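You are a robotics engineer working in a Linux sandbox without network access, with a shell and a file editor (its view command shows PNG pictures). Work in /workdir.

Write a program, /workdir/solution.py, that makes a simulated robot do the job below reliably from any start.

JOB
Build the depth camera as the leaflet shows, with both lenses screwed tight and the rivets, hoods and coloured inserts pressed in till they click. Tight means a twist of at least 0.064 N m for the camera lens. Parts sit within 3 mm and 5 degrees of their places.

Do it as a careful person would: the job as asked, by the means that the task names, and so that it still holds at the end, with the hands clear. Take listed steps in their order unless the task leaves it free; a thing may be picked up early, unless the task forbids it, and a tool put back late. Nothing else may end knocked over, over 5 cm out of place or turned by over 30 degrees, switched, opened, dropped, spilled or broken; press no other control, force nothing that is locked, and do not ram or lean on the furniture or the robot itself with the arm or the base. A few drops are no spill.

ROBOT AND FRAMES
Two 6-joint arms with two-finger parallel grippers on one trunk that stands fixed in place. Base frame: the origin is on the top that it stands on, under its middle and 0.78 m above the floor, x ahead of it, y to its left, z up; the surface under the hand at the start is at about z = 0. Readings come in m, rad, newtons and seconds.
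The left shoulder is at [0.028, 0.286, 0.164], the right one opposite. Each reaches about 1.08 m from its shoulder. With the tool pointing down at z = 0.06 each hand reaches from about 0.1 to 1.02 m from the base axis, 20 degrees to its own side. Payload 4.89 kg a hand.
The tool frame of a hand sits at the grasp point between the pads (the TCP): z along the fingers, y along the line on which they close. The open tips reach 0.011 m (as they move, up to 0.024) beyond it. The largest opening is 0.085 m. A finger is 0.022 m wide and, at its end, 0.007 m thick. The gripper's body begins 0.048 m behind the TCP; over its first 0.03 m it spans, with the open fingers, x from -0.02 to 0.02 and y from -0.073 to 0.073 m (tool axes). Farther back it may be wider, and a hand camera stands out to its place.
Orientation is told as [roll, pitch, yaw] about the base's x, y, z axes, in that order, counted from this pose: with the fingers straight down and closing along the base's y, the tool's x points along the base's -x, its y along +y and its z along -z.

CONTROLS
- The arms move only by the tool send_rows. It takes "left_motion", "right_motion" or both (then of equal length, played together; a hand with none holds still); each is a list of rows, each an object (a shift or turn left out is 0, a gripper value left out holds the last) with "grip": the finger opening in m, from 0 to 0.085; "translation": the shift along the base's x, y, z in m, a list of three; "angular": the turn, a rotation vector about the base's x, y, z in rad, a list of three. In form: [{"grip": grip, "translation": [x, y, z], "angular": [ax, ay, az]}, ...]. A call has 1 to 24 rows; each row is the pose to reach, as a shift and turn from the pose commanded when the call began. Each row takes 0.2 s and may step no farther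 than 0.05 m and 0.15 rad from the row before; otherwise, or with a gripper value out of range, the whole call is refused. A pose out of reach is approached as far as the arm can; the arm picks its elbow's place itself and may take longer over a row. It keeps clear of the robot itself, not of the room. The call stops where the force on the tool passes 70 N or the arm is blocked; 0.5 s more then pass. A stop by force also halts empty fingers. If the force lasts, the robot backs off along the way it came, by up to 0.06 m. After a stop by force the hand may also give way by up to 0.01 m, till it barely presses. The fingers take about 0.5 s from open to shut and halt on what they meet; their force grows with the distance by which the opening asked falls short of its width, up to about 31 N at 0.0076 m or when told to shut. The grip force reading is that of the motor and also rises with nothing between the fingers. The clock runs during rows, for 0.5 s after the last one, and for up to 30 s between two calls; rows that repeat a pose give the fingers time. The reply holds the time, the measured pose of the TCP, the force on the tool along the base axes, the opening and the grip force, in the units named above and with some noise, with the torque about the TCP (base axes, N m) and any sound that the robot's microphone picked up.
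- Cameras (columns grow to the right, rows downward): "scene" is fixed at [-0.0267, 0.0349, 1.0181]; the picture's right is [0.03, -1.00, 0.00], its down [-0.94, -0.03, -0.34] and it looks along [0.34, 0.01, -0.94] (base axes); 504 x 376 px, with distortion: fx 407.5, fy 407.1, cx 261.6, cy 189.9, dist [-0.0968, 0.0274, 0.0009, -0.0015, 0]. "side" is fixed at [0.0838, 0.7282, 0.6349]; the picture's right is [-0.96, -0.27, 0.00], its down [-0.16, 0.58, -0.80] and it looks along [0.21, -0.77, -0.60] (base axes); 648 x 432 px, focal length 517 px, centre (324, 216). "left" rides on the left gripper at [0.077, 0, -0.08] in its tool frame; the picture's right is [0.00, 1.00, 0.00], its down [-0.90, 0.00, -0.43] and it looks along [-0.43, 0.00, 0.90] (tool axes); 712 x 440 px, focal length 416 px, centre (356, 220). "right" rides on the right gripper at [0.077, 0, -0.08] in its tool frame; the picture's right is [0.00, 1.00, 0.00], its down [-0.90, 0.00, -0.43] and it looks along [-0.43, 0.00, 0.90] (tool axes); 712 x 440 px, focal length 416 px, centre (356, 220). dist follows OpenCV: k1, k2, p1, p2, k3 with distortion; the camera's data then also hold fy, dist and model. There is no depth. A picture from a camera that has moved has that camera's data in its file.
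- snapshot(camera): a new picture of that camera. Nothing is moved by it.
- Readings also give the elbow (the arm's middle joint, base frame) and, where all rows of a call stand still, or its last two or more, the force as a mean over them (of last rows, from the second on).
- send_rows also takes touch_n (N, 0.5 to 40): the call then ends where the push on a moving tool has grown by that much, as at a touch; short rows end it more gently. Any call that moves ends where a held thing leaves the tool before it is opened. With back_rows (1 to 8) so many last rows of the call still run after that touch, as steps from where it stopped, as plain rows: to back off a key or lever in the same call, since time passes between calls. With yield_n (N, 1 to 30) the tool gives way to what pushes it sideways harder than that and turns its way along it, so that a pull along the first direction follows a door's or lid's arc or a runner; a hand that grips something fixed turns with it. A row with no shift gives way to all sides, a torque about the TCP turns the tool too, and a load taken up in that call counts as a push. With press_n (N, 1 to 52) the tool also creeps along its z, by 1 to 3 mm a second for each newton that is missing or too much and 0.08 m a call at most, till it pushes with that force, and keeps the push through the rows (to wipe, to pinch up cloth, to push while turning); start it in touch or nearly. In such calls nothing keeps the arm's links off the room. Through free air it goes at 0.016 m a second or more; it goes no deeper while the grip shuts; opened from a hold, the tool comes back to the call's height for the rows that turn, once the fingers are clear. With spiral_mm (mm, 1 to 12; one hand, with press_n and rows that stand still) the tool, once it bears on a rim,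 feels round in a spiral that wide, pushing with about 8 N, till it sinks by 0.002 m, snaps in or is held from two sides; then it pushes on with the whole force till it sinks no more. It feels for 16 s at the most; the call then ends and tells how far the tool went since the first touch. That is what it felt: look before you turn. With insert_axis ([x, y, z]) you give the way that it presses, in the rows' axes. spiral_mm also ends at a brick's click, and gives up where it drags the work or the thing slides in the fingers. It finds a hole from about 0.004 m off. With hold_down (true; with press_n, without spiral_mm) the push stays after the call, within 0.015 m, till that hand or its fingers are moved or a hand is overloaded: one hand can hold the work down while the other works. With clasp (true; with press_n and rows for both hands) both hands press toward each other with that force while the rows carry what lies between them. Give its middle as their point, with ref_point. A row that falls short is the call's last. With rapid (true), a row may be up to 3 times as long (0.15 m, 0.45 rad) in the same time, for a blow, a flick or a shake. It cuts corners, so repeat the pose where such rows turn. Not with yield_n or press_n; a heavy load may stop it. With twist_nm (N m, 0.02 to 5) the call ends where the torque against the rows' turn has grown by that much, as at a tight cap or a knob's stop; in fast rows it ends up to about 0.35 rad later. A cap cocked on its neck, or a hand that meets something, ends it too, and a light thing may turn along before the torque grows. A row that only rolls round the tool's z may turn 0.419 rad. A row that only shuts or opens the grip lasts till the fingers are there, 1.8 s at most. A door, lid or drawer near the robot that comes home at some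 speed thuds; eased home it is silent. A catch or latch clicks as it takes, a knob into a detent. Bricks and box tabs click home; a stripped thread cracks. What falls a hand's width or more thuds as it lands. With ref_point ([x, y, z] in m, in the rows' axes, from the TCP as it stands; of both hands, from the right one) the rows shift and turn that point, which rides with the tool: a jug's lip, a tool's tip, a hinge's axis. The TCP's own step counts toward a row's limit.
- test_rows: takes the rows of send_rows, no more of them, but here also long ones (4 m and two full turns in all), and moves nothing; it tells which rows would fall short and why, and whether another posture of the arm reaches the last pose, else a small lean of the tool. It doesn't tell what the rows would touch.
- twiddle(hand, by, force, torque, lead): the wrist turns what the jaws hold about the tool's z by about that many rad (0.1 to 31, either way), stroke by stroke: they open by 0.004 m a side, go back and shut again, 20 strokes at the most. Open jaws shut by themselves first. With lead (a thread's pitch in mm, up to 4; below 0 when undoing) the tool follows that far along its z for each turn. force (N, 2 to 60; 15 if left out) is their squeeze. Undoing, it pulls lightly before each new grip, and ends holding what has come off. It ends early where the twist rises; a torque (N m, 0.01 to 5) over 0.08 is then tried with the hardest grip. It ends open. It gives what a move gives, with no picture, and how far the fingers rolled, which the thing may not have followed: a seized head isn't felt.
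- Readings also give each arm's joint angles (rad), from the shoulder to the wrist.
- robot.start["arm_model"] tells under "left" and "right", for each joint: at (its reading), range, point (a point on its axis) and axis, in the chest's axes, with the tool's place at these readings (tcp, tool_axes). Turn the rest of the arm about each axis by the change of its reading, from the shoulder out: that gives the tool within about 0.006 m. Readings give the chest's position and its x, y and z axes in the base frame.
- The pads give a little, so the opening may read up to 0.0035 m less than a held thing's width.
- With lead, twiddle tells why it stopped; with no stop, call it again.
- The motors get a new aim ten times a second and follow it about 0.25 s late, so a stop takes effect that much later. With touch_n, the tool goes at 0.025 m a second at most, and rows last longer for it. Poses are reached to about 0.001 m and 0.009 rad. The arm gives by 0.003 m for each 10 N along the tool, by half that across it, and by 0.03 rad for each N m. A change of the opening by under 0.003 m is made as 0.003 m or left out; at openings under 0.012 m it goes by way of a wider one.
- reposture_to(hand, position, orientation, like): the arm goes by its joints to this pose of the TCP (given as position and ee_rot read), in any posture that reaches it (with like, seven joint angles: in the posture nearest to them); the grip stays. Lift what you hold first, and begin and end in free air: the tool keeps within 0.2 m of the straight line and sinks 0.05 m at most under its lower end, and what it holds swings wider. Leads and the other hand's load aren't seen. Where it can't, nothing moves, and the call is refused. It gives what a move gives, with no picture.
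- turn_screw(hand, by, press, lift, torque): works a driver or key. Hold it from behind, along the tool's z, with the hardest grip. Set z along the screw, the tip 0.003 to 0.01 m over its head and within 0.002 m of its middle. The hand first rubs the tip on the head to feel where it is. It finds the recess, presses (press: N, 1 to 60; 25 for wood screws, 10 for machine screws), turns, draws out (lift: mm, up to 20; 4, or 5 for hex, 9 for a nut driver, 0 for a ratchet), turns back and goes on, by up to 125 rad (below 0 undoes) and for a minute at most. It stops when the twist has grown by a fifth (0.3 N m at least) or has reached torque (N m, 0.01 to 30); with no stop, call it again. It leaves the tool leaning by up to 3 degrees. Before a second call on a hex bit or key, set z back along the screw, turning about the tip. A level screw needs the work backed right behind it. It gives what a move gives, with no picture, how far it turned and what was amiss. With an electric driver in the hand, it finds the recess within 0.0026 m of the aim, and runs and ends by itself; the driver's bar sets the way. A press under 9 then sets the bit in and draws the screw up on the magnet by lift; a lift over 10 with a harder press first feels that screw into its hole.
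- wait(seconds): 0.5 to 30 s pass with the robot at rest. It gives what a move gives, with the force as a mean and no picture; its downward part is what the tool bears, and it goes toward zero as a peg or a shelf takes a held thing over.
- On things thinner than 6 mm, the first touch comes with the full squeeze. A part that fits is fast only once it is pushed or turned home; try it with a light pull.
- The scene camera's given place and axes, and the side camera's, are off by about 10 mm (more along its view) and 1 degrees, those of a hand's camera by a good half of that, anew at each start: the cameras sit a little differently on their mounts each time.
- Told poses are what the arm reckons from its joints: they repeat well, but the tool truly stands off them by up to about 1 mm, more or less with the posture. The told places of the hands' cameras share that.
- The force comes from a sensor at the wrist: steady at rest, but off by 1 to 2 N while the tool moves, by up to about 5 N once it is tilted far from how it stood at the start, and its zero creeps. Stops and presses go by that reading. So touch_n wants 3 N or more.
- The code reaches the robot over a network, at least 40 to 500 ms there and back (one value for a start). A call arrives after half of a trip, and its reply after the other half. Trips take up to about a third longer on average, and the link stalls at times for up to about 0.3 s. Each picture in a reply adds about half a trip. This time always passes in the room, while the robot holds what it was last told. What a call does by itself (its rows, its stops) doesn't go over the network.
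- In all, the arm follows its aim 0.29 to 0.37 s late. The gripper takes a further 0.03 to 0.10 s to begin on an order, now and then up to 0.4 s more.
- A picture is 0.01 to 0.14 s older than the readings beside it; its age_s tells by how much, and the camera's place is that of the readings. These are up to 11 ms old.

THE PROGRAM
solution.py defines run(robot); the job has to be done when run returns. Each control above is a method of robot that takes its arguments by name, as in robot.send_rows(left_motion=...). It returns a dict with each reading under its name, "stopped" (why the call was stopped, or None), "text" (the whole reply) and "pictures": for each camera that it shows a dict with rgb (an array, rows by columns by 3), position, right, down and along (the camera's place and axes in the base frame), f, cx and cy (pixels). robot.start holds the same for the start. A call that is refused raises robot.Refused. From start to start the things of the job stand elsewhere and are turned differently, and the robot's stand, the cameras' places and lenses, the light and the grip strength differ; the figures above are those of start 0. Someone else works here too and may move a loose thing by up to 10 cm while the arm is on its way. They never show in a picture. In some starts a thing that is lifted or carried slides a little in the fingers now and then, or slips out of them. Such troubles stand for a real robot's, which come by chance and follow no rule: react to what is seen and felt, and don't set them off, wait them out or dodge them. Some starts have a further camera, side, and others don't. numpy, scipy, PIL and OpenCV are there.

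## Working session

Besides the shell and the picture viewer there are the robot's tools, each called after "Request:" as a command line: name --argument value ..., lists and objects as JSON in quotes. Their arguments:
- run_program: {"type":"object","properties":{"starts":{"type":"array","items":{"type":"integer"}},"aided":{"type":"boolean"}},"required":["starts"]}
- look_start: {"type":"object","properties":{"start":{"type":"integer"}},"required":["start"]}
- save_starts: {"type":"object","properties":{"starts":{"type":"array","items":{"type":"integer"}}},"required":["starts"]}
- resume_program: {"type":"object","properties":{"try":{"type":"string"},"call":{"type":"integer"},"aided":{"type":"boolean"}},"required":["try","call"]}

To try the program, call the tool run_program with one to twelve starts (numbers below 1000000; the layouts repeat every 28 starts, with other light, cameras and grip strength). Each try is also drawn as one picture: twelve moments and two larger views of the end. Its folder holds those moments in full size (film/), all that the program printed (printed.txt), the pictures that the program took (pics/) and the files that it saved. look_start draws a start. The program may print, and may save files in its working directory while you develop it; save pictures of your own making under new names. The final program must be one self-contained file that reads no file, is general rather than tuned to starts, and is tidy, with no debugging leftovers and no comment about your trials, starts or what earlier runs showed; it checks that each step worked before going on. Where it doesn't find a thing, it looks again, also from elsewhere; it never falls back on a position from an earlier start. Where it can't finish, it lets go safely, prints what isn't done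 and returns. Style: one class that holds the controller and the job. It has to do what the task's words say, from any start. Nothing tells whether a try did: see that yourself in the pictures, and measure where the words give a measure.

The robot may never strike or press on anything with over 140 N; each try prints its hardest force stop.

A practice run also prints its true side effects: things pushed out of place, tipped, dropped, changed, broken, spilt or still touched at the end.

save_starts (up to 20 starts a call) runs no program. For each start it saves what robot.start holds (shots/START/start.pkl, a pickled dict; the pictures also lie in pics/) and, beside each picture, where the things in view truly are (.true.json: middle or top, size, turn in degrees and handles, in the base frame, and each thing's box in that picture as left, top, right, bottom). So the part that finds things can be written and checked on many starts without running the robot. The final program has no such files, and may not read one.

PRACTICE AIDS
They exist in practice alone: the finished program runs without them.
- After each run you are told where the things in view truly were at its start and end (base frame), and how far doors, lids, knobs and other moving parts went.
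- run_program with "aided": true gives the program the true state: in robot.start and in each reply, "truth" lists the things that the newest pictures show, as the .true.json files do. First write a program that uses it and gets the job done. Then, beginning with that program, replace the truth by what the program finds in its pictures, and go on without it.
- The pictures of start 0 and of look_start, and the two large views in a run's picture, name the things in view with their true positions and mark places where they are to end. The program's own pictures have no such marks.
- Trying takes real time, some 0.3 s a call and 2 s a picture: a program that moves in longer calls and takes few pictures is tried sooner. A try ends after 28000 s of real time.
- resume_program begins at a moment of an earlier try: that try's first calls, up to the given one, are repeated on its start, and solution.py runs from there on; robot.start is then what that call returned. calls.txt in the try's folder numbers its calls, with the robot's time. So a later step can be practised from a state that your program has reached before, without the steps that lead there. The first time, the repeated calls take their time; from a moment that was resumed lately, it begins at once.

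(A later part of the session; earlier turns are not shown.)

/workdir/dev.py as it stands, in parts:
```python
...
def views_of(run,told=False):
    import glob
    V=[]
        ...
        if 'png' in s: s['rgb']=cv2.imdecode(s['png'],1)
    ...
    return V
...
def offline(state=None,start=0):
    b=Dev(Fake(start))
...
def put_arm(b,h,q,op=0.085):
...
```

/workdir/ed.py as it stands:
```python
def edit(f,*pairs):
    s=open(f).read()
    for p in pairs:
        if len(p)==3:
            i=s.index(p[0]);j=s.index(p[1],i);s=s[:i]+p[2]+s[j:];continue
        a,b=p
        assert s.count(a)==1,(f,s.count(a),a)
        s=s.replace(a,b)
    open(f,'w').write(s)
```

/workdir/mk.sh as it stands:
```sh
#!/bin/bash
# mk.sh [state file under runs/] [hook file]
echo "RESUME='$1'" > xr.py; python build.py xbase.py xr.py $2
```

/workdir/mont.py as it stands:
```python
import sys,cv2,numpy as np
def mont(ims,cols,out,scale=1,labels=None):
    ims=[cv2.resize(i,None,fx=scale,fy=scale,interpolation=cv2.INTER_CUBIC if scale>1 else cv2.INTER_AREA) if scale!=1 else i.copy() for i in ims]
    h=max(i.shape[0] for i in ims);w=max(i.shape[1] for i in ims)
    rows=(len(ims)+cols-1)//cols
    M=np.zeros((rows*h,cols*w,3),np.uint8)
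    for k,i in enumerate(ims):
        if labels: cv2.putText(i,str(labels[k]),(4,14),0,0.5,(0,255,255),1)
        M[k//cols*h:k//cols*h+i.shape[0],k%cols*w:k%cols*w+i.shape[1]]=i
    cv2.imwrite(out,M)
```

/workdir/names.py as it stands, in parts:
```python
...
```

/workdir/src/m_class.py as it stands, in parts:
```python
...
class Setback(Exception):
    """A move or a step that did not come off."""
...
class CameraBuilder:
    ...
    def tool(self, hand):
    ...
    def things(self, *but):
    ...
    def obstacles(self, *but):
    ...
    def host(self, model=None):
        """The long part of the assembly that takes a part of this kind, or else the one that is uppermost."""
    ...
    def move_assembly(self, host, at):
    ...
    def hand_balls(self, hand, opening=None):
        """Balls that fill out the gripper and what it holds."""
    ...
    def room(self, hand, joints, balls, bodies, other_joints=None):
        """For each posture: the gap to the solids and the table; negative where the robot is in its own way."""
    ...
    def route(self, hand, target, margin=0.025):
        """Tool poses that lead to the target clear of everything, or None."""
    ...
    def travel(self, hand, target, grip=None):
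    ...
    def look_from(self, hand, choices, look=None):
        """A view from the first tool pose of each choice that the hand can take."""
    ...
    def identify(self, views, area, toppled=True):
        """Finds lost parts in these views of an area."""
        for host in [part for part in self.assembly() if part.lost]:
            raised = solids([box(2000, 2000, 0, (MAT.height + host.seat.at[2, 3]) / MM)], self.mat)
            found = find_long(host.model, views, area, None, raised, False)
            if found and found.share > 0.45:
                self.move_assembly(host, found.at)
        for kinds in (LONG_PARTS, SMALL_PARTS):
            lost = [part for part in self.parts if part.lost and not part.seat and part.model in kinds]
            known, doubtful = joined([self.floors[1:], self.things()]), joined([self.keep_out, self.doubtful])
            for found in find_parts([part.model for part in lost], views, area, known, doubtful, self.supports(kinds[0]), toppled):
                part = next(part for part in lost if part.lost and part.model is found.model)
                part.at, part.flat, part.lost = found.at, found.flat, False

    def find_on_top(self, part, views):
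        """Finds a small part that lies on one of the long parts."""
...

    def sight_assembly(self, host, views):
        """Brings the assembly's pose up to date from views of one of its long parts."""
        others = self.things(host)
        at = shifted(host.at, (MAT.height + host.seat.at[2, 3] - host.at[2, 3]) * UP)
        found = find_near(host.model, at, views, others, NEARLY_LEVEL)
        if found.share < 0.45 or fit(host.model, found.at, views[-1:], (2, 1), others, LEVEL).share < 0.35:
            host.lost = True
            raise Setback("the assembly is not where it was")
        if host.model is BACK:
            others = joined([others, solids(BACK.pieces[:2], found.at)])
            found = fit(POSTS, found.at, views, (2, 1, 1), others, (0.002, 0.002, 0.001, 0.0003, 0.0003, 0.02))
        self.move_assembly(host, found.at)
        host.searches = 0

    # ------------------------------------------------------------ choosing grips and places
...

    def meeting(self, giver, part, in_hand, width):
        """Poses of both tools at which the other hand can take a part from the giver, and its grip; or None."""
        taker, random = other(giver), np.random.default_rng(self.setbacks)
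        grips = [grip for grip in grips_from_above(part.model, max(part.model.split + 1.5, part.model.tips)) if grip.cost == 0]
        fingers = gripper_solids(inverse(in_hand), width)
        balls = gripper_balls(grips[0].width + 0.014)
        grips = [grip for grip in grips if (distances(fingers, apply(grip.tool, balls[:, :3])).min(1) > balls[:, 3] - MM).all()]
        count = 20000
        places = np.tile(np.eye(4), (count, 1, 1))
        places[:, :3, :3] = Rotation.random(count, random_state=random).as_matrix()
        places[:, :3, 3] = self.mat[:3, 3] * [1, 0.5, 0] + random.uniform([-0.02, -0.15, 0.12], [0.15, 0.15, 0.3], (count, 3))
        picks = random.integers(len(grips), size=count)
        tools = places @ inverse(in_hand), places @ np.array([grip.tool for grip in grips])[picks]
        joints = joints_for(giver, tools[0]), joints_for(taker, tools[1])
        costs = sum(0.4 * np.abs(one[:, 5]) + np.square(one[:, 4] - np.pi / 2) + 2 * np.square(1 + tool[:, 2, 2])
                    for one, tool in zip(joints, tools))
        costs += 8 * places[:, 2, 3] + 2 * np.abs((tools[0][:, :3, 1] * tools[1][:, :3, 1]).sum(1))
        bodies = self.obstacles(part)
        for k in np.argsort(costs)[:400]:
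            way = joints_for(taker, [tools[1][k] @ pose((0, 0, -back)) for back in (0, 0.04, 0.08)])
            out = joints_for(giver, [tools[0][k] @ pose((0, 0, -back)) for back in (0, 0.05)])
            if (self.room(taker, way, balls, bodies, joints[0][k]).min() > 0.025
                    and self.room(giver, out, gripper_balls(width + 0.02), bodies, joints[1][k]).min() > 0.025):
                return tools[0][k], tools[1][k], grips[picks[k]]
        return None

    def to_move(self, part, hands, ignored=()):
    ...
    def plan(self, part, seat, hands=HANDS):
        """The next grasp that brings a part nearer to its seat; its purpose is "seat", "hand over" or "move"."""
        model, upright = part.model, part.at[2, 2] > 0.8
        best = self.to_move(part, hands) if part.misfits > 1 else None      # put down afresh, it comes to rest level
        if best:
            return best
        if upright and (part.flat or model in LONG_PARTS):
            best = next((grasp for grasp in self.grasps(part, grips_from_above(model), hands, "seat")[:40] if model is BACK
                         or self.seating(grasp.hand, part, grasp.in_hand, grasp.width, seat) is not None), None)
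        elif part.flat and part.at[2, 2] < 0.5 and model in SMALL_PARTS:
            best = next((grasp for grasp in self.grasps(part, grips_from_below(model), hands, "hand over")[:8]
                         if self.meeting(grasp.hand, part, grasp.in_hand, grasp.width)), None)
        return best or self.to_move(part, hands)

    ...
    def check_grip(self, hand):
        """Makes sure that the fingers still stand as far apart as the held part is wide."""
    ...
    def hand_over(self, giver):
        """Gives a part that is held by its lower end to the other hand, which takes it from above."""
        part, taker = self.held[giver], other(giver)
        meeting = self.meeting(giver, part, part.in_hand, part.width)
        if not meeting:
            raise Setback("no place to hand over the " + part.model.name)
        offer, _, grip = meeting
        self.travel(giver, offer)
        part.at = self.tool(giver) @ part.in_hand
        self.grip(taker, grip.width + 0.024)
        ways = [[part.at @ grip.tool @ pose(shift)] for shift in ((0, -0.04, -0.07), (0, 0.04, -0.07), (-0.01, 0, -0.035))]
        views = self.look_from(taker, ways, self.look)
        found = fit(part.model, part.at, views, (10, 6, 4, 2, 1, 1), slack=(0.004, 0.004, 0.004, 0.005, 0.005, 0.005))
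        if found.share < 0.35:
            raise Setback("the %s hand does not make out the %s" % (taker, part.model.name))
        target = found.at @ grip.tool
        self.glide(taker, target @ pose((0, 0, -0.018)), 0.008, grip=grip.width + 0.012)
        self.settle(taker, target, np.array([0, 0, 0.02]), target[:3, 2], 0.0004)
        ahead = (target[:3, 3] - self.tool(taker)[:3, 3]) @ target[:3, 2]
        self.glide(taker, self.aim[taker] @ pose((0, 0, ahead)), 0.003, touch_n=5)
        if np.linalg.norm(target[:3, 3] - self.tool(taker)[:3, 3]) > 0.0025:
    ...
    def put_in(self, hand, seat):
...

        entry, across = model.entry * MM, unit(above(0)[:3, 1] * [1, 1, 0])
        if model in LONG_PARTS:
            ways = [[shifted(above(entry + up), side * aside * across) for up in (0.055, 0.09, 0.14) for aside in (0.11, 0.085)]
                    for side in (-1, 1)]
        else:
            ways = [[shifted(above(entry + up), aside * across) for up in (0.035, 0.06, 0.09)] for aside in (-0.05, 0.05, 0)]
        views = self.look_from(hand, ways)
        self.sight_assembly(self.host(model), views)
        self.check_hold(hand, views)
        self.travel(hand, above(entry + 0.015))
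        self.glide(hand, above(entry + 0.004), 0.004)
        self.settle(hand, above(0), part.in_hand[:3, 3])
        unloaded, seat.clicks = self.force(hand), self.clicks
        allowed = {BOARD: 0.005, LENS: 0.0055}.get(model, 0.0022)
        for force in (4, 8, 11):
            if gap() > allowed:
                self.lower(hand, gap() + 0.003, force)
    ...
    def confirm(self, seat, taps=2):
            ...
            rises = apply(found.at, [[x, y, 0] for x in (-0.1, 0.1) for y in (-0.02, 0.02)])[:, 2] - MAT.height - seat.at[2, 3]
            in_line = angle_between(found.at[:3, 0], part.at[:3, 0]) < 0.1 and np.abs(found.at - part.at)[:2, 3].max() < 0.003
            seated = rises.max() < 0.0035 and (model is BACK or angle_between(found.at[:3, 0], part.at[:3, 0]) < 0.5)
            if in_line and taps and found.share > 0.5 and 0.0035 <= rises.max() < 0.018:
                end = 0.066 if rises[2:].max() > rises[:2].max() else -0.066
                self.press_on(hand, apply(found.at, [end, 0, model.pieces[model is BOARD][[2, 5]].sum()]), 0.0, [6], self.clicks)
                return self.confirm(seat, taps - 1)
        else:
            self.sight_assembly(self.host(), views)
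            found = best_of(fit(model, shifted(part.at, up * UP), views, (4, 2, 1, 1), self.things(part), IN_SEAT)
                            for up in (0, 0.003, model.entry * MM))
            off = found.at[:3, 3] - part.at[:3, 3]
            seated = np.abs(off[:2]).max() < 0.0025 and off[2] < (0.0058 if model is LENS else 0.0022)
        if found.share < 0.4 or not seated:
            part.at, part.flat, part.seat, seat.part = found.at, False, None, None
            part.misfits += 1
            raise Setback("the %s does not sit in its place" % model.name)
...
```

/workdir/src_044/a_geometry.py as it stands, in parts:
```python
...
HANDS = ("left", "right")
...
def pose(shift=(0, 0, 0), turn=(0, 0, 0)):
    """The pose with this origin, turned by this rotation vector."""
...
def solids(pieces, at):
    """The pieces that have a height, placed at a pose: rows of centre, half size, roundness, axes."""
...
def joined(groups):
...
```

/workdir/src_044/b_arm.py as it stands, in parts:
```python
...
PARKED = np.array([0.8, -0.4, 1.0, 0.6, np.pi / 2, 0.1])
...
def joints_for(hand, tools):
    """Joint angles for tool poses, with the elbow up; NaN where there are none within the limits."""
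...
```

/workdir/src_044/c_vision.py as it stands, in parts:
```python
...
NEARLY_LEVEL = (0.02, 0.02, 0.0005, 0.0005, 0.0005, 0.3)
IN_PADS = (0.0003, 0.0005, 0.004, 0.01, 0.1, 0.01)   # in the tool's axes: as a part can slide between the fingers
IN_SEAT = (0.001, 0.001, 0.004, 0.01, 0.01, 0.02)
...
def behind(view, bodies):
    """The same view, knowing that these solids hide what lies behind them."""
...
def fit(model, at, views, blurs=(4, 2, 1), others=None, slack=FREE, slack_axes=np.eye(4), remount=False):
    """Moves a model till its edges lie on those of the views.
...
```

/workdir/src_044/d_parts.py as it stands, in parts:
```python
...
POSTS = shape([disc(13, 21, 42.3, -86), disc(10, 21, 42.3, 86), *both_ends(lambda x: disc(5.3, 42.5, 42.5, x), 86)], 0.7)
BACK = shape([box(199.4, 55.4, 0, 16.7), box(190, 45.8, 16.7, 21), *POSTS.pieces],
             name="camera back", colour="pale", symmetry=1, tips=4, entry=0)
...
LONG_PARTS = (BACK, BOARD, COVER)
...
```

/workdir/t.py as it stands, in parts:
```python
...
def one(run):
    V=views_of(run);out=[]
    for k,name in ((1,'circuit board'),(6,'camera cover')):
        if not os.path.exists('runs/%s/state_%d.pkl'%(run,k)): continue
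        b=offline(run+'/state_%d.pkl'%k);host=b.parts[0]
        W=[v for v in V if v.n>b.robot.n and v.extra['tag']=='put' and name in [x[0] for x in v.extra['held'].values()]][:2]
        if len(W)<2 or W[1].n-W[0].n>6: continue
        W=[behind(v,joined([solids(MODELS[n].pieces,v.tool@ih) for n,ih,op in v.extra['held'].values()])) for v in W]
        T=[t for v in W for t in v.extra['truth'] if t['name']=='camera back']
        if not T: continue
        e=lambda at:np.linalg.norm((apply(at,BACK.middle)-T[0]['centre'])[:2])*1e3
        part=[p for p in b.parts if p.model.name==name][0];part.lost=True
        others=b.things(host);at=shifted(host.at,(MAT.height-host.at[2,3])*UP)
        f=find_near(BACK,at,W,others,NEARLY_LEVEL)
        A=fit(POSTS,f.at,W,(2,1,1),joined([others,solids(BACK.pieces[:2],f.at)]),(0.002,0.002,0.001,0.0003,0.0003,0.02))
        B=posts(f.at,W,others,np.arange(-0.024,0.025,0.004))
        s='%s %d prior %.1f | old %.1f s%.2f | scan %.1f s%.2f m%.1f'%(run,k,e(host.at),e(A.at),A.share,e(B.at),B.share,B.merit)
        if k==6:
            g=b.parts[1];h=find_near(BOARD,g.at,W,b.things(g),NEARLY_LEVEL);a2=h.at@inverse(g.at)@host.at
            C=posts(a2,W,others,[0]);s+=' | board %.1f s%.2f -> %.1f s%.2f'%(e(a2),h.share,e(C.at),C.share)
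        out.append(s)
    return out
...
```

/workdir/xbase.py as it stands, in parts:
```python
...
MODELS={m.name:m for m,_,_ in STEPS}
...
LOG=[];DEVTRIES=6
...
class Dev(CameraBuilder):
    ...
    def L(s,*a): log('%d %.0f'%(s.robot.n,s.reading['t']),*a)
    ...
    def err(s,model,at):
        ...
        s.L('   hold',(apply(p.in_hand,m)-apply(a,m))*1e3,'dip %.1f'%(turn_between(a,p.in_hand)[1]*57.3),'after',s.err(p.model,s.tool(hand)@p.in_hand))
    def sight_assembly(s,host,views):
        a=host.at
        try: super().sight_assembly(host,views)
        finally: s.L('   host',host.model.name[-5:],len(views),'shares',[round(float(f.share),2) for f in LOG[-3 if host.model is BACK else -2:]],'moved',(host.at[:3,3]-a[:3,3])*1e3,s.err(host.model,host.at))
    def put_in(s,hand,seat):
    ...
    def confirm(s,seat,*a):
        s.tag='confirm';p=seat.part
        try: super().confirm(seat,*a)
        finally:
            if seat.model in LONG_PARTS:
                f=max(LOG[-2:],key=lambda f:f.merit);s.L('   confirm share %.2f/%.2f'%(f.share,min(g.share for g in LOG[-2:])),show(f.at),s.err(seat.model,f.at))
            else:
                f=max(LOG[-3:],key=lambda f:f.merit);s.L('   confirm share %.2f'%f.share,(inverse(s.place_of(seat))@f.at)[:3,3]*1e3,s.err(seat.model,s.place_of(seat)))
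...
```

```bash
cd /workdir; cat > t2.py <<'E'
from dev import *
run='044_start113';V=views_of(run);b=offline(run+'/state_6.pkl');host=b.parts[0];b.parts[6].lost=True
for lo,hi in ((345,353),(435,442),(541,549)):
    W=[v for v in V if lo<v.n<=hi and v.extra['tag']=='put']
    W=[behind(v,joined([solids(MODELS[n].pieces,v.tool@ih) for n,ih,op in v.extra['held'].values()])) for v in W]
    for a in (0,-0.008,0.008):
        f=fit(BACK,host.at@pose((a,0,0)),W,(8,5,3,2),b.things(host),NEARLY_LEVEL);print(a,(f.at-host.at)[:3,3]*1e3,'%.2f %.1f'%(f.share,f.merit))
E
python t2.py
```

```text
0 [-0.67  0.04  0.25] 0.63 10.3
-0.008 [-0.94 18.32 -0.32] 0.70 13.3
0.008 [-0.68  0.06  0.25] 0.63 10.1
0 [-2.96 -0.87  0.43] 0.69 7.7
-0.008 [-3.01 -1.03  0.35] 0.68 7.5
0.008 [-2.93 -0.7   0.43] 0.70 8.2
0 [-2.24 -1.22  0.45] 0.71 14.5
-0.008 [-1.55 13.5   0.55] 0.68 12.7
0.008 [-2.22 -1.18  0.45] 0.71 14.5
```

```bash
cd /workdir; cat > e1.py <<'E'
from ed import edit
edit('src/m_class.py',
('''    def sight_assembly(self, host, views):
        """Brings the assembly's pose up to date from views of one of its long parts."""
        others = self.things(host)
''','''    def sight_assembly(self, views):
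        """Brings the assembly's pose up to date from views of its uppermost long part."""
        host = self.host()
        others = self.things(host)
'''),
('''        if host.model is BACK:
            others = joined([others, solids(BACK.pieces[:2], found.at)])
            found = fit(POSTS, found.at, views, (2, 1, 1), others, (0.002, 0.002, 0.001, 0.0003, 0.0003, 0.02))
        self.move_assembly(host, found.at)
        host.searches = 0
''','''        self.move_assembly(host, found.at)
        host.searches = 0

    def sight_posts(self, views):
        """Refines the assembly's pose by the posts of the camera back, which guide the other long parts."""
        back = self.parts[0]
        others = joined([self.things(back), solids(BACK.pieces[:2], back.at)])
        self.move_assembly(back, fit(POSTS, back.at, views, (3, 2, 1, 1), others, NUDGED).at)
'''),
('''        self.sight_assembly(self.host(model), views)
''','''        self.sight_assembly(views)
        if model in LONG_PARTS:
            self.sight_posts(views)
'''),
('self.sight_assembly(self.host(), views)','self.sight_assembly(views)'))
edit('src/c_vision.py',('IN_PADS =','NUDGED = (0.002, 0.002, 0.001, 0.0003, 0.0003, 0.02)\nIN_PADS ='))
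edit('xbase.py',('''    def sight_assembly(s,host,views):
        a=host.at
        try: super().sight_assembly(host,views)
''','''    def sight_posts(s,views):
        super().sight_posts(views);s.L('   posts %.2f'%LOG[-1].share,s.err(BACK,s.parts[0].at))
    def sight_assembly(s,views):
        host=s.host();a=host.at
        try: super().sight_assembly(views)
'''),('LOG[-3 if host.model is BACK else -2:]','LOG[-2:]'))
E
python e1.py; ./mk.sh; for r in 102 106; do grep -v " cmd" runs/044_start$r/log.txt | grep -B4 -A6 "does not make out\|do not get to" | cut -c1-170; echo; done; grep -v " cmd" runs/044_start113/log.txt | grep -B4 -A6 "does not make out" | cut -c1-170
```

```text
2074 lines
830 1281 == checkpoint 12
842 1298   inspect r camera lens flat share 0.52 moved [-0.2 -0.1 -1.3] err[ 0.2 -0.5 -0.9] tilt 90/90
842 1298   take hand over r cost 2.8 lean 0.27 open 28/42
848 1311   hand over
851 1315 !! SETBACK 12 the left hand does not make out the camera lens
857 1330   set down camera lens [420.  -72.6  19.8] z[-1.0, -0.0, 0.0] yaw-90.0
869 1348   inspect l camera lens flat share 0.60 moved [-0.1  0.4 -0.3] err[-0.1 -0.2 -0.5] tilt 90/90
869 1348   take hand over l cost 1.1 lean 0.00 open 28/42
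875 1360   hand over
906 1404    host cover 3 shares [0.65, 0.75] moved [ 1.2  0.1 -0.1] err[ 0.3 -0.2 -0.9] tilt 0/0
906 1404    hold [0.  0.  0.2] dip 0.0 after err[-0.3  1.1 -2.5] tilt 0/0

995 1464   screwed
995 1464 == checkpoint 13
1005 1474   inspect r lens hood flat share 0.83 moved [ 0.7 -0.2 -0.4] err[-0.4 -0.   0.1] tilt 0/0
1005 1474   take seat r cost 6.5 lean 0.40 open 36/50
1009 1480 !! SETBACK 13 the fingers do not get to the lens hood
1022 1491   inspect r lens hood flat share 0.87 moved [-0.1 -0.  -0.1] err[-0.5 -0.  -0. ] tilt 0/0
1022 1491   take seat r cost 7.8 lean 0.40 open 36/50
1026 1497 !! SETBACK 13 the fingers do not get to the lens hood
1039 1508   inspect r lens hood flat share 0.81 moved [ 0.4 -0.1  0.3] err[-0.1 -0.2  0.3] tilt 0/0
1039 1508   take seat r cost 11.4 lean 0.40 open 36/50
1054 1526    host cover 3 shares [0.71, 0.87] moved [ 0.2 -0.1 -0.3] err[-0.  -0.4 -0.7] tilt 0/0
1054 1526    hold [0.1 0.  0.2] dip 0.0 after err[-0.5 -0.6  0.4] tilt 0/0
1061 1539    release at [ 0.1 -0.5  1.5] F [0.  0.7 0.8]
1073 1550    host cover 3 shares [0.72, 0.81] moved [ 0.2  0.3 -0.2] err[ 0.2 -0.1 -0.9] tilt 0/0

659 1067 == checkpoint 8
669 1080   inspect r push rivet flat share 0.73 moved [-0.   0.   0.3] err[-0.1  0.1  0.3] tilt 180/180
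669 1080   take hand over r cost -0.2 lean 0.55 open 5/19
675 1092   hand over
678 1099 !! SETBACK 8 the left hand does not make out the push rivet
684 1118   set down push rivet [292.5   5.2  30.3] z[-0.0, 0.0, -1.0] yaw-0.0
696 1137   inspect l push rivet flat share 0.76 moved [-0.4 -0.4  1.2] err[ 0.1 -0.2  0.4] tilt 180/180
696 1137   take hand over l cost 1.1 lean 0.55 open 5/19
702 1148   hand over
732 1195    host cover 3 shares [0.68, 0.74] moved [-0.1  0.5  0.3] err[-0.5 -0.  -0.5] tilt 0/0
732 1195    hold [-0.   0.  -0.5] dip 0.0 after err[ 0.1 -0.1 -1.4] tilt 0/1
```

```bash
cd /workdir; grep -B3 "do not get to" runs/044_start106/log.txt | cut -c1-260; sed -n '847,853p;1006,1011p' runs/044_start102/calls.txt | cut -c1-300; sed -n '1006,1012p' runs/044_start106/calls.txt | cut -c1-400
cat > t2.py <<'E'
from dev import *
for run,k,pi,sb in (('044_start102',12,None,1),('044_start113',8,None,3)):
    b=offline(run+'/state_%d.pkl'%k);seat=b.seats[k]
    for h in HANDS: put_arm(b,h,PARKED)
    part=[p for p in b.parts if p.model is seat.model and not p.seat][0]
    for sb in range(6):
        b.setbacks=sb
        for h in HANDS: put_arm(b,h,PARKED)
        b.held={h:None for h in HANDS};keep=part.at
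        g=b.plan(part,seat,['right']);part.in_hand=g.in_hand;part.width=g.width;b.held['right']=part
        offer,t,grip=b.meeting('right',part,g.in_hand,g.width)
        put_arm(b,'right',joints_for('right',offer)[0],g.width);put_arm(b,'left',PARKED,grip.width+0.024)
        at=offer@g.in_hand
        tools=[at@grip.tool@pose(s) for s in ((0,-0.04,-0.07),(0,0.04,-0.07),(-0.01,0,-0.035))]
        gaps=b.room('left',joints_for('left',tools),b.hand_balls('left'),b.obstacles())
        print(run,sb,offer[:3,3],gaps*1e3,[b.route('left',t) is not None for t in tools],joints_for('left',tools)[2])
E
python t2.py
```

```text
1005 1474   inspect r lens hood flat share 0.83 moved [ 0.7 -0.2 -0.4] err[-0.4 -0.   0.1] tilt 0/0
1005 1474   take seat r cost 6.5 lean 0.40 open 36/50
1009 1480      cmd r {'touch_n': 6} [171.3 362.4  59.1] F [-0.5  0.7  0.9] Mz 0.02 out of reach 
1009 1480 !! SETBACK 13 the fingers do not get to the lens hood
1022 1491   inspect r lens hood flat share 0.87 moved [-0.1 -0.  -0.1] err[-0.5 -0.  -0. ] tilt 0/0
1022 1491   take seat r cost 7.8 lean 0.40 open 36/50
1026 1497      cmd r {'touch_n': 6} [172.7 368.5  57.1] F [-0.4 -0.6  1.2] Mz -0.03 out of reach 
1026 1497 !! SETBACK 13 the fingers do not get to the lens hood
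847 1309.0 s send_rows
848 1310.8 s send_rows
849 1311.2 s test_rows
850 1314.1 s send_rows
851 1315.4 s send_rows
852 1318.2 s test_rows
853 1319.7 s test_rows
1006 1609.9 s wait
1007 1611.1 s send_rows
1008 1612.4 s send_rows
1009 1613.7 s send_rows
1010 1614.9 s send_rows
1011 1616.2 s send_rows
1006 1474.9 s test_rows
1007 1476.2 s send_rows
1008 1478.5 s send_rows
1009 1479.7 s send_rows
1010 1480.9 s send_rows
1011 1481.0 s test_rows
1012 1483.0 s send_rows
044_start102 0 [ 0.36 -0.08  0.19] [112. 112. 112.] [True, True, True] [ 0.97 -0.01  2.23  2.87  1.89  0.84]
044_start102 1 [ 0.36 -0.07  0.18] [ 90.05 112.    93.35] [True, True, True] [ 1.12  0.19  2.33  3.35  2.15 -1.57]
044_start102 2 [ 0.43 -0.11  0.14] [ 86.08 112.    97.26] [True, True, True] [ 0.86  0.2   2.18  3.11  1.76 -0.66]
044_start102 3 [ 0.4  -0.12  0.15] [112.    72.87  92.93] [True, True, True] [0.93 0.3  2.33 3.62 1.84 0.57]
044_start102 4 [ 0.34 -0.11  0.14] [112.   112.    94.82] [True, True, True] [ 1.06  0.23  2.32  3.42  1.93 -0.12]
044_start102 5 [0.34 0.   0.17] [112.   112.   107.86] [True, True, True] [ 0.46 -0.35  2.62  3.04  1.22  0.55]
044_start113 0 [ 0.3  -0.21  0.21] [20.3  83.87 45.07] [True, True, True] [ 0.98  0.54  2.35  4.34  1.5  -1.07]
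044_start113 1 [ 0.36 -0.21  0.23] [80.34 56.78 90.95] [True, True, True] [0.57 0.45 2.3  4.06 0.81 1.55]
044_start113 2 [ 0.34 -0.21  0.19] [112.   108.42 110.48] [True, True, True] [0.93 0.35 2.29 3.85 1.53 0.08]
044_start113 3 [ 0.31 -0.19  0.26] [83.56 96.54 93.54] [True, True, True] [0.7  0.32 2.44 4.15 1.04 2.28]
044_start113 4 [ 0.38 -0.2   0.16] [59.19  9.25 34.56] [True, True, True] [0.86 0.59 2.3  4.24 1.49 0.72]
044_start113 5 [ 0.28 -0.15  0.13] [42.39 98.84 61.34] [True, True, True] [ 0.8   0.42  2.56  4.13  1.21 -1.76]
```

```bash
cd /workdir; cat > e1.py <<'E'
from ed import edit
edit('src/m_class.py',
('''    def meeting(self, giver, part, in_hand, width):
        """Poses of both tools at which the other hand can take a part from the giver, and its grip; or None."""''',
'''    def meetings(self, giver, part, in_hand, width):
        """Poses of the giver's tool at which the other hand can take a part from it, each with that hand's grip."""'''),
('''                return tools[0][k], tools[1][k], grips[picks[k]]
        return None
''','''                yield tools[0][k], grips[picks[k]]
'''),
('if self.meeting(grasp.hand, part, grasp.in_hand, grasp.width)), None)','if any(self.meetings(grasp.hand, part, grasp.in_hand, grasp.width))), None)'),
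('''        meeting = self.meeting(giver, part, part.in_hand, part.width)
        if not meeting:
            raise Setback("no place to hand over the " + part.model.name)
        offer, _, grip = meeting
        self.travel(giver, offer)
        part.at = self.tool(giver) @ part.in_hand
        self.grip(taker, grip.width + 0.024)
        ways = [[part.at @ grip.tool @ pose(shift)] for shift in ((0, -0.04, -0.07), (0, 0.04, -0.07), (-0.01, 0, -0.035))]
        views = self.look_from(taker, ways, self.look)
''','''        for offer, grip in itertools.islice(self.meetings(giver, part, part.in_hand, part.width), 4):
            self.travel(giver, offer)
            part.at = self.tool(giver) @ part.in_hand
            self.grip(taker, grip.width + 0.024)
            ways = [[part.at @ grip.tool @ pose(shift)] for shift in ((0, -0.04, -0.07), (0, 0.04, -0.07), (-0.01, 0, -0.035))]
            views = self.look_from(taker, ways, self.look)
            if views:
                break
        else:
            raise Setback("no place to hand over the " + part.model.name)
        self.check_grip(giver)
'''))
E
python e1.py; ./mk.sh; python names.py
```

```text
2075 lines
undefined hook run
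unused persistent_id
unused persistent_load
attrs? set()
```

Request:
run_program --starts '[114,115,116,117,118,119,120,121]' --aided true

```text
start 114: the program ran to its end; ended at 1484 s after 1027 calls; force stops 0; side effects: none; picture: runs/046_start114/film.png
truly, at the start (base frame, m): camera back middle [0.245, -0.026, 0.026], turned 0.0 degrees; circuit board middle [0.432, 0.002, 0.018], turned -90.0 degrees; image sensor middle [0.219, -0.092, 0.015], turned 28.0 degrees; image sensor middle [0.421, 0.193, 0.015], turned 162.0 degrees; dot projector middle [0.375, 0.209, 0.015], turned 129.0 degrees; heat sink middle [0.263, 0.041, 0.015], turned -97.0 degrees; camera cover middle [0.455, -0.269, 0.023], turned 68.0 degrees; push rivet middle [0.316, -0.364, 0.019], turned -79.0 degrees; camera lens middle [0.374, -0.107, 0.021], turned -124.0 degrees; lens hood middle [0.229, 0.223, 0.021], turned -178.0 degrees; push rivet middle [0.253, -0.089, 0.019], turned -154.0 degrees; camera lens middle [0.377, -0.406, 0.021], turned 61.0 degrees; lens hood middle [0.342, -0.279, 0.023], turned -21.0 degrees; projector window middle [0.22, 0.042, 0.014], turned 156.0 degrees; status lens middle [0.511, -0.42, 0.008], turned 106.0 degrees; letter m middle [0.561, -0.188, 0.03], turned -98.0 degrees
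truly, at the end (base frame, m): camera back middle [0.343, 0.047, 0.027], turned 90.0 degrees; circuit board middle [0.343, 0.047, 0.031], turned 90.0 degrees; image sensor middle [0.343, -0.005, 0.039], turned 89.0 degrees; image sensor middle [0.344, 0.099, 0.039], turned -91.0 degrees; dot projector middle [0.343, 0.031, 0.039], turned -142.0 degrees; heat sink middle [0.343, 0.063, 0.039], turned -90.0 degrees; camera cover middle [0.343, 0.047, 0.041], turned 90.0 degrees; push rivet middle [0.343, 0.133, 0.053], turned -101.0 degrees; camera lens middle [0.343, -0.005, 0.065], turned 151.0 degrees; lens hood middle [0.343, 0.099, 0.07], turned 1.0 degrees; push rivet middle [0.343, -0.039, 0.053], turned -28.0 degrees; camera lens middle [0.343, 0.099, 0.065], turned -25.0 degrees; lens hood middle [0.343, -0.005, 0.07], turned 69.0 degrees; projector window middle [0.343, 0.031, 0.057], turned -115.0 degrees; status lens middle [0.343, 0.063, 0.057], turned -91.0 degrees
The depth camera is built.
cpu 103 MB 480

start 115: the program ran to its end; ended at 1655 s after 1122 calls; force stops 0; side effects: none; picture: runs/046_start115/film.png
truly, at the start (base frame, m): camera back middle [0.282, -0.118, 0.027], turned -90.0 degrees; circuit board middle [0.432, 0.002, 0.018], turned -90.0 degrees; image sensor middle [0.335, -0.009, 0.015], turned 93.0 degrees; image sensor middle [0.236, 0.046, 0.015], turned 63.0 degrees; dot projector middle [0.338, -0.236, 0.015], turned -166.0 degrees; heat sink middle [0.225, 0.172, 0.015], turned 164.0 degrees; camera cover middle [0.432, -0.243, 0.023], turned -90.0 degrees; push rivet middle [0.221, -0.058, 0.019], turned 72.0 degrees; camera lens middle [0.277, -0.255, 0.021], turned 153.0 degrees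; lens hood middle [0.332, 0.104, 0.023], turned -99.0 degrees; push rivet middle [0.348, -0.307, 0.019], turned 180.0 degrees; camera lens middle [0.287, -0.445, 0.021], turned -81.0 degrees; lens hood middle [0.344, -0.411, 0.023], turned -26.0 degrees; projector window middle [0.446, 0.226, 0.009], turned 10.0 degrees; status lens middle [0.365, -0.363, 0.012], turned 22.0 degrees; letter r middle [0.641, -0.404, 0.072], turned -101.0 degrees
truly, at the end (base frame, m): camera back middle [0.273, -0.104, 0.027], turned -89.0 degrees; circuit board middle [0.273, -0.104, 0.031], turned -90.0 degrees; image sensor middle [0.274, -0.156, 0.039], turned 1.0 degrees; image sensor middle [0.273, -0.052, 0.039], turned 1.0 degrees; dot projector middle [0.273, -0.088, 0.039], turned 105.0 degrees; heat sink middle [0.273, -0.12, 0.039], turned 90.0 degrees; camera cover middle [0.274, -0.105, 0.041], turned -89.0 degrees; push rivet middle [0.274, -0.19, 0.053], turned -72.0 degrees; camera lens middle [0.273, -0.053, 0.065], turned -110.0 degrees; lens hood middle [0.273, -0.053, 0.07], turned -9.0 degrees; push rivet middle [0.273, -0.018, 0.053], turned 1.0 degrees; camera lens middle [0.274, -0.157, 0.065], turned -160.0 degrees; lens hood middle [0.274, -0.157, 0.07], turned -116.0 degrees; projector window middle [0.274, -0.089, 0.057], turned 78.0 degrees; status lens middle [0.274, -0.121, 0.057], turned 167.0 degrees
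Setback: the circuit board does not sit in its place
Setback: the projector window is not in the fingers
The depth camera is built.
cpu 108 MB 459

start 116: the program ran to its end; ended at 1898 s after 1199 calls; force stops 0; side effects: none; picture: runs/046_start116/film.png
truly, at the start (base frame, m): camera back middle [0.282, -0.018, 0.027], turned -90.0 degrees; circuit board middle [0.432, 0.102, 0.018], turned -90.0 degrees; image sensor middle [0.24, 0.119, 0.015], turned -84.0 degrees; image sensor middle [0.375, 0.015, 0.015], turned -38.0 degrees; dot projector middle [0.336, -0.08, 0.015], turned -91.0 degrees; heat sink middle [0.321, 0.13, 0.015], turned 134.0 degrees; camera cover middle [0.435, -0.259, 0.023], turned 120.0 degrees; push rivet middle [0.39, -0.07, 0.019], turned 39.0 degrees; camera lens middle [0.216, -0.217, 0.021], turned -117.0 degrees; lens hood middle [0.322, 0.258, 0.023], turned -155.0 degrees; push rivet middle [0.236, -0.055, 0.019], turned 59.0 degrees; camera lens middle [0.32, -0.347, 0.021], turned 142.0 degrees; lens hood middle [0.297, -0.156, 0.023], turned 129.0 degrees; projector window middle [0.364, 0.326, 0.009], turned -178.0 degrees; status lens middle [0.324, -0.224, 0.012], turned 65.0 degrees; camera leaflet middle [0.575, 0.175, 0.133], turned -90.0 degrees
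truly, at the end (base frame, m): camera back middle [0.283, -0.002, 0.027], turned -90.0 degrees; circuit board middle [0.283, -0.003, 0.031], turned -90.0 degrees; image sensor middle [0.282, -0.054, 0.039], turned 90.0 degrees; image sensor middle [0.283, 0.05, 0.039], turned 90.0 degrees; dot projector middle [0.283, 0.014, 0.039], turned -1.0 degrees; heat sink middle [0.282, -0.019, 0.039], turned -90.0 degrees; camera cover middle [0.282, -0.002, 0.041], turned -90.0 degrees; push rivet middle [0.283, 0.084, 0.053], turned 171.0 degrees; camera lens middle [0.282, 0.05, 0.065], turned 157.0 degrees; lens hood middle [0.282, -0.054, 0.07], turned -65.0 degrees; push rivet middle [0.283, -0.088, 0.053], turned -77.0 degrees; camera lens middle [0.282, -0.054, 0.065], turned -128.0 degrees; lens hood middle [0.282, 0.05, 0.07], turned 39.0 degrees; projector window middle [0.282, 0.014, 0.057], turned -148.0 degrees; status lens middle [0.282, -0.018, 0.057], turned 41.0 degrees
Setback: the camera back is not in the fingers
Setback: the camera back does not sit in its place
Setback: the camera back does not sit in its place
Setback: the image sensor is not in the fingers
The depth camera is built.
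cpu 114 MB 503

start 117: the program ran to its end; ended at 1671 s after 1077 calls; force stops 0; side effects: none; picture: runs/046_start117/film.png
truly, at the start (base frame, m): camera back middle [0.215, 0.197, 0.026], turned 0.0 degrees; circuit board middle [0.382, 0.202, 0.018], turned -90.0 degrees; image sensor middle [0.31, 0.26, 0.015], turned -52.0 degrees; image sensor middle [0.156, 0.279, 0.013], turned -155.0 degrees; dot projector middle [0.263, 0.072, 0.015], turned -161.0 degrees; heat sink middle [0.322, 0.337, 0.015], turned -174.0 degrees; camera cover middle [0.36, -0.179, 0.023], turned 95.0 degrees; push rivet middle [0.113, -0.024, 0.008], turned 5.0 degrees; camera lens middle [0.171, -0.111, 0.021], turned 158.0 degrees; lens hood middle [0.211, 0.372, 0.023], turned 140.0 degrees; push rivet middle [0.11, 0.016, 0.008], turned 1.0 degrees; camera lens middle [0.223, -0.079, 0.021], turned 79.0 degrees; lens hood middle [0.265, 0.123, 0.023], turned -116.0 degrees; projector window middle [0.314, 0.077, 0.014], turned 164.0 degrees; status lens middle [0.25, 0.004, 0.012], turned -89.0 degrees; letter m middle [0.511, 0.012, 0.03], turned -98.0 degrees
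truly, at the end (base frame, m): camera back middle [0.202, 0.149, 0.027], turned -90.0 degrees; circuit board middle [0.203, 0.148, 0.031], turned -90.0 degrees; image sensor middle [0.203, 0.2, 0.039], turned 0.0 degrees; image sensor middle [0.203, 0.096, 0.039], turned 0.0 degrees; dot projector middle [0.203, 0.164, 0.039], turned -71.0 degrees; heat sink middle [0.203, 0.132, 0.039], turned -90.0 degrees; camera cover middle [0.202, 0.148, 0.041], turned -90.0 degrees; push rivet middle [0.202, 0.063, 0.053], turned 103.0 degrees; camera lens middle [0.202, 0.2, 0.065], turned 75.0 degrees; lens hood middle [0.202, 0.2, 0.07], turned -160.0 degrees; push rivet middle [0.202, 0.235, 0.053], turned -30.0 degrees; camera lens middle [0.202, 0.096, 0.065], turned -11.0 degrees; lens hood middle [0.202, 0.096, 0.07], turned 161.0 degrees; projector window middle [0.202, 0.164, 0.057], turned 74.0 degrees; status lens middle [0.202, 0.132, 0.057], turned 140.0 degrees
Setback: the image sensor does not go in
The depth camera is built.
cpu 103 MB 492

start 118: the program ran to its end; ended at 1570 s after 1066 calls; force stops 0; side effects: none; picture: runs/046_start118/film.png
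truly, at the start (base frame, m): camera back middle [0.22, 0.023, 0.026], turned 178.0 degrees; circuit board middle [0.382, 0.052, 0.018], turned -90.0 degrees; image sensor middle [0.193, 0.253, 0.015], turned -45.0 degrees; image sensor middle [0.282, 0.215, 0.015], turned -164.0 degrees; dot projector middle [0.215, -0.187, 0.015], turned -1.0 degrees; heat sink middle [0.295, 0.27, 0.012], turned -5.0 degrees; camera cover middle [0.382, -0.193, 0.023], turned -90.0 degrees; push rivet middle [0.178, -0.326, 0.019], turned -113.0 degrees; camera lens middle [0.395, -0.355, 0.021], turned 9.0 degrees; lens hood middle [0.208, -0.049, 0.023], turned -109.0 degrees; push rivet middle [0.341, -0.086, 0.019], turned 8.0 degrees; camera lens middle [0.168, -0.165, 0.021], turned 113.0 degrees; lens hood middle [0.314, -0.289, 0.023], turned -113.0 degrees; projector window middle [0.186, 0.211, 0.014], turned 24.0 degrees; status lens middle [0.236, -0.266, 0.012], turned 17.0 degrees; camera leaflet middle [0.525, 0.125, 0.133], turned -90.0 degrees
truly, at the end (base frame, m): camera back middle [0.292, 0.067, 0.027], turned 90.0 degrees; circuit board middle [0.293, 0.067, 0.031], turned 90.0 degrees; image sensor middle [0.293, 0.015, 0.039], turned -90.0 degrees; image sensor middle [0.292, 0.119, 0.039], turned -180.0 degrees; dot projector middle [0.293, 0.051, 0.039], turned -90.0 degrees; heat sink middle [0.292, 0.083, 0.039], turned 91.0 degrees; camera cover middle [0.293, 0.068, 0.041], turned 90.0 degrees; push rivet middle [0.292, 0.153, 0.053], turned 142.0 degrees; camera lens middle [0.293, 0.016, 0.065], turned -74.0 degrees; lens hood middle [0.293, 0.016, 0.07], turned 161.0 degrees; push rivet middle [0.293, -0.019, 0.053], turned 37.0 degrees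; camera lens middle [0.293, 0.12, 0.065], turned 23.0 degrees; lens hood middle [0.293, 0.12, 0.07], turned 158.0 degrees; projector window middle [0.293, 0.052, 0.057], turned -66.0 degrees; status lens middle [0.293, 0.084, 0.057], turned -13.0 degrees
Setback: the image sensor is not where it was
The depth camera is built.
cpu 128 MB 492

start 119: the program ran to its end; ended at 1561 s after 1083 calls; force stops 0; side effects: none; picture: runs/046_start119/film.png
truly, at the start (base frame, m): camera back middle [0.252, 0.052, 0.027], turned 77.0 degrees; circuit board middle [0.432, 0.202, 0.018], turned -90.0 degrees; image sensor middle [0.269, 0.309, 0.015], turned 103.0 degrees; image sensor middle [0.333, 0.1, 0.015], turned -50.0 degrees; dot projector middle [0.336, 0.027, 0.015], turned -38.0 degrees; heat sink middle [0.298, 0.265, 0.015], turned -175.0 degrees; camera cover middle [0.432, -0.043, 0.023], turned -90.0 degrees; push rivet middle [0.34, 0.185, 0.019], turned 132.0 degrees; camera lens middle [0.204, 0.231, 0.015], turned -176.0 degrees; lens hood middle [0.309, 0.215, 0.023], turned 83.0 degrees; push rivet middle [0.179, -0.071, 0.008], turned 135.0 degrees; camera lens middle [0.227, -0.203, 0.021], turned -78.0 degrees; lens hood middle [0.343, -0.235, 0.023], turned -64.0 degrees; projector window middle [0.373, 0.403, 0.014], turned 148.0 degrees; status lens middle [0.464, -0.176, 0.012], turned 79.0 degrees; letter a middle [0.64, -0.264, 0.072], turned -11.0 degrees
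truly, at the end (base frame, m): camera back middle [0.253, 0.047, 0.027], turned -90.0 degrees; circuit board middle [0.252, 0.047, 0.031], turned -90.0 degrees; image sensor middle [0.253, -0.005, 0.039], turned 0.0 degrees; dot projector middle [0.252, 0.062, 0.039], turned 52.0 degrees; heat sink middle [0.252, 0.031, 0.039], turned 90.0 degrees; camera cover middle [0.252, 0.046, 0.041], turned -90.0 degrees; push rivet middle [0.253, -0.039, 0.053], turned 17.0 degrees; camera lens middle [0.252, 0.098, 0.065], turned 102.0 degrees; lens hood middle [0.252, 0.098, 0.07], turned -7.0 degrees; push rivet middle [0.252, 0.133, 0.053], turned 8.0 degrees; camera lens middle [0.252, -0.006, 0.065], turned 14.0 degrees; lens hood middle [0.252, -0.006, 0.07], turned -154.0 degrees; projector window middle [0.252, 0.062, 0.057], turned 60.0 degrees; status lens middle [0.252, 0.03, 0.057], turned -4.0 degrees
Setback: the push rivet is not where it was
The depth camera is built.
cpu 105 MB 491

start 120: the program ran to its end; ended at 1432 s after 1027 calls; force stops 0; side effects: none; picture: runs/046_start120/film.png
truly, at the start (base frame, m): camera back middle [0.156, -0.091, 0.025], turned 24.0 degrees; circuit board middle [0.382, 0.052, 0.018], turned -90.0 degrees; image sensor middle [0.169, 0.234, 0.015], turned -99.0 degrees; image sensor middle [0.324, -0.106, 0.015], turned -161.0 degrees; dot projector middle [0.243, 0.056, 0.015], turned -156.0 degrees; heat sink middle [0.289, 0.092, 0.015], turned -74.0 degrees; camera cover middle [0.382, -0.193, 0.023], turned -90.0 degrees; push rivet middle [0.373, -0.065, 0.019], turned 162.0 degrees; camera lens middle [0.32, -0.279, 0.021], turned 112.0 degrees; lens hood middle [0.194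, 0.144, 0.023], turned 39.0 degrees; push rivet middle [0.219, -0.395, 0.019], turned -37.0 degrees; camera lens middle [0.209, -0.229, 0.021], turned 155.0 degrees; lens hood middle [0.377, -0.379, 0.023], turned -169.0 degrees; projector window middle [0.401, 0.222, 0.014], turned 58.0 degrees; status lens middle [0.25, -0.346, 0.012], turned 68.0 degrees; letter w middle [0.609, -0.484, 0.072], turned -101.0 degrees
truly, at the end (base frame, m): camera back middle [0.203, -0.084, 0.027], turned 89.0 degrees; circuit board middle [0.203, -0.085, 0.031], turned 89.0 degrees; image sensor middle [0.203, -0.033, 0.039], turned 0.0 degrees; image sensor middle [0.202, -0.137, 0.039], turned -91.0 degrees; dot projector middle [0.203, -0.101, 0.039], turned -67.0 degrees; heat sink middle [0.203, -0.069, 0.039], turned 89.0 degrees; camera cover middle [0.203, -0.085, 0.041], turned 89.0 degrees; push rivet middle [0.202, -0.17, 0.053], turned 16.0 degrees; camera lens middle [0.204, -0.033, 0.065], turned -150.0 degrees; lens hood middle [0.202, -0.137, 0.07], turned 127.0 degrees; push rivet middle [0.204, 0.002, 0.053], turned -143.0 degrees; camera lens middle [0.202, -0.137, 0.065], turned -110.0 degrees; lens hood middle [0.204, -0.033, 0.07], turned -80.0 degrees; projector window middle [0.203, -0.101, 0.057], turned 140.0 degrees; status lens middle [0.203, -0.069, 0.057], turned -152.0 degrees
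The depth camera is built.
cpu 112 MB 499

start 121: the program ran to its end; ended at 1674 s after 1059 calls; force stops 0; side effects: none; picture: runs/046_start121/film.png
truly, at the start (base frame, m): camera back middle [0.223, -0.046, 0.026], turned -172.0 degrees; circuit board middle [0.382, 0.152, 0.018], turned -90.0 degrees; image sensor middle [0.223, 0.182, 0.015], turned 61.0 degrees; image sensor middle [0.145, 0.116, 0.009], turned -170.0 degrees; dot projector middle [0.303, 0.023, 0.015], turned 70.0 degrees; heat sink middle [0.317, 0.195, 0.015], turned -70.0 degrees; camera cover middle [0.382, -0.093, 0.023], turned -90.0 degrees; push rivet middle [0.306, 0.13, 0.019], turned 60.0 degrees; camera lens middle [0.309, -0.15, 0.021], turned 47.0 degrees; lens hood middle [0.173, 0.328, 0.023], turned 19.0 degrees; push rivet middle [0.236, -0.126, 0.019], turned 119.0 degrees; camera lens middle [0.447, -0.238, 0.014], turned -91.0 degrees; lens hood middle [0.298, -0.266, 0.023], turned -136.0 degrees; projector window middle [0.22, 0.342, 0.014], turned 71.0 degrees; status lens middle [0.168, -0.218, 0.012], turned -143.0 degrees; letter r middle [0.591, -0.254, 0.072], turned -101.0 degrees
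truly, at the end (base frame, m): camera back middle [0.222, 0.026, 0.027], turned -91.0 degrees; circuit board middle [0.222, 0.026, 0.031], turned -91.0 degrees; image sensor middle [0.223, 0.077, 0.039], turned 179.0 degrees; image sensor middle [0.221, -0.027, 0.039], turned -91.0 degrees; dot projector middle [0.222, 0.041, 0.039], turned 160.0 degrees; heat sink middle [0.222, 0.01, 0.039], turned 89.0 degrees; camera cover middle [0.223, 0.025, 0.041], turned -91.0 degrees; push rivet middle [0.223, 0.112, 0.053], turned 119.0 degrees; camera lens middle [0.223, 0.077, 0.065], turned 149.0 degrees; lens hood middle [0.222, -0.027, 0.07], turned 167.0 degrees; push rivet middle [0.221, -0.06, 0.053], turned -119.0 degrees; camera lens middle [0.222, -0.027, 0.065], turned 34.0 degrees; lens hood middle [0.223, 0.077, 0.07], turned -48.0 degrees; projector window middle [0.223, 0.041, 0.057], turned 146.0 degrees; status lens middle [0.222, 0.009, 0.057], turned -3.0 degrees
The depth camera is built.
cpu 114 MB 507
```

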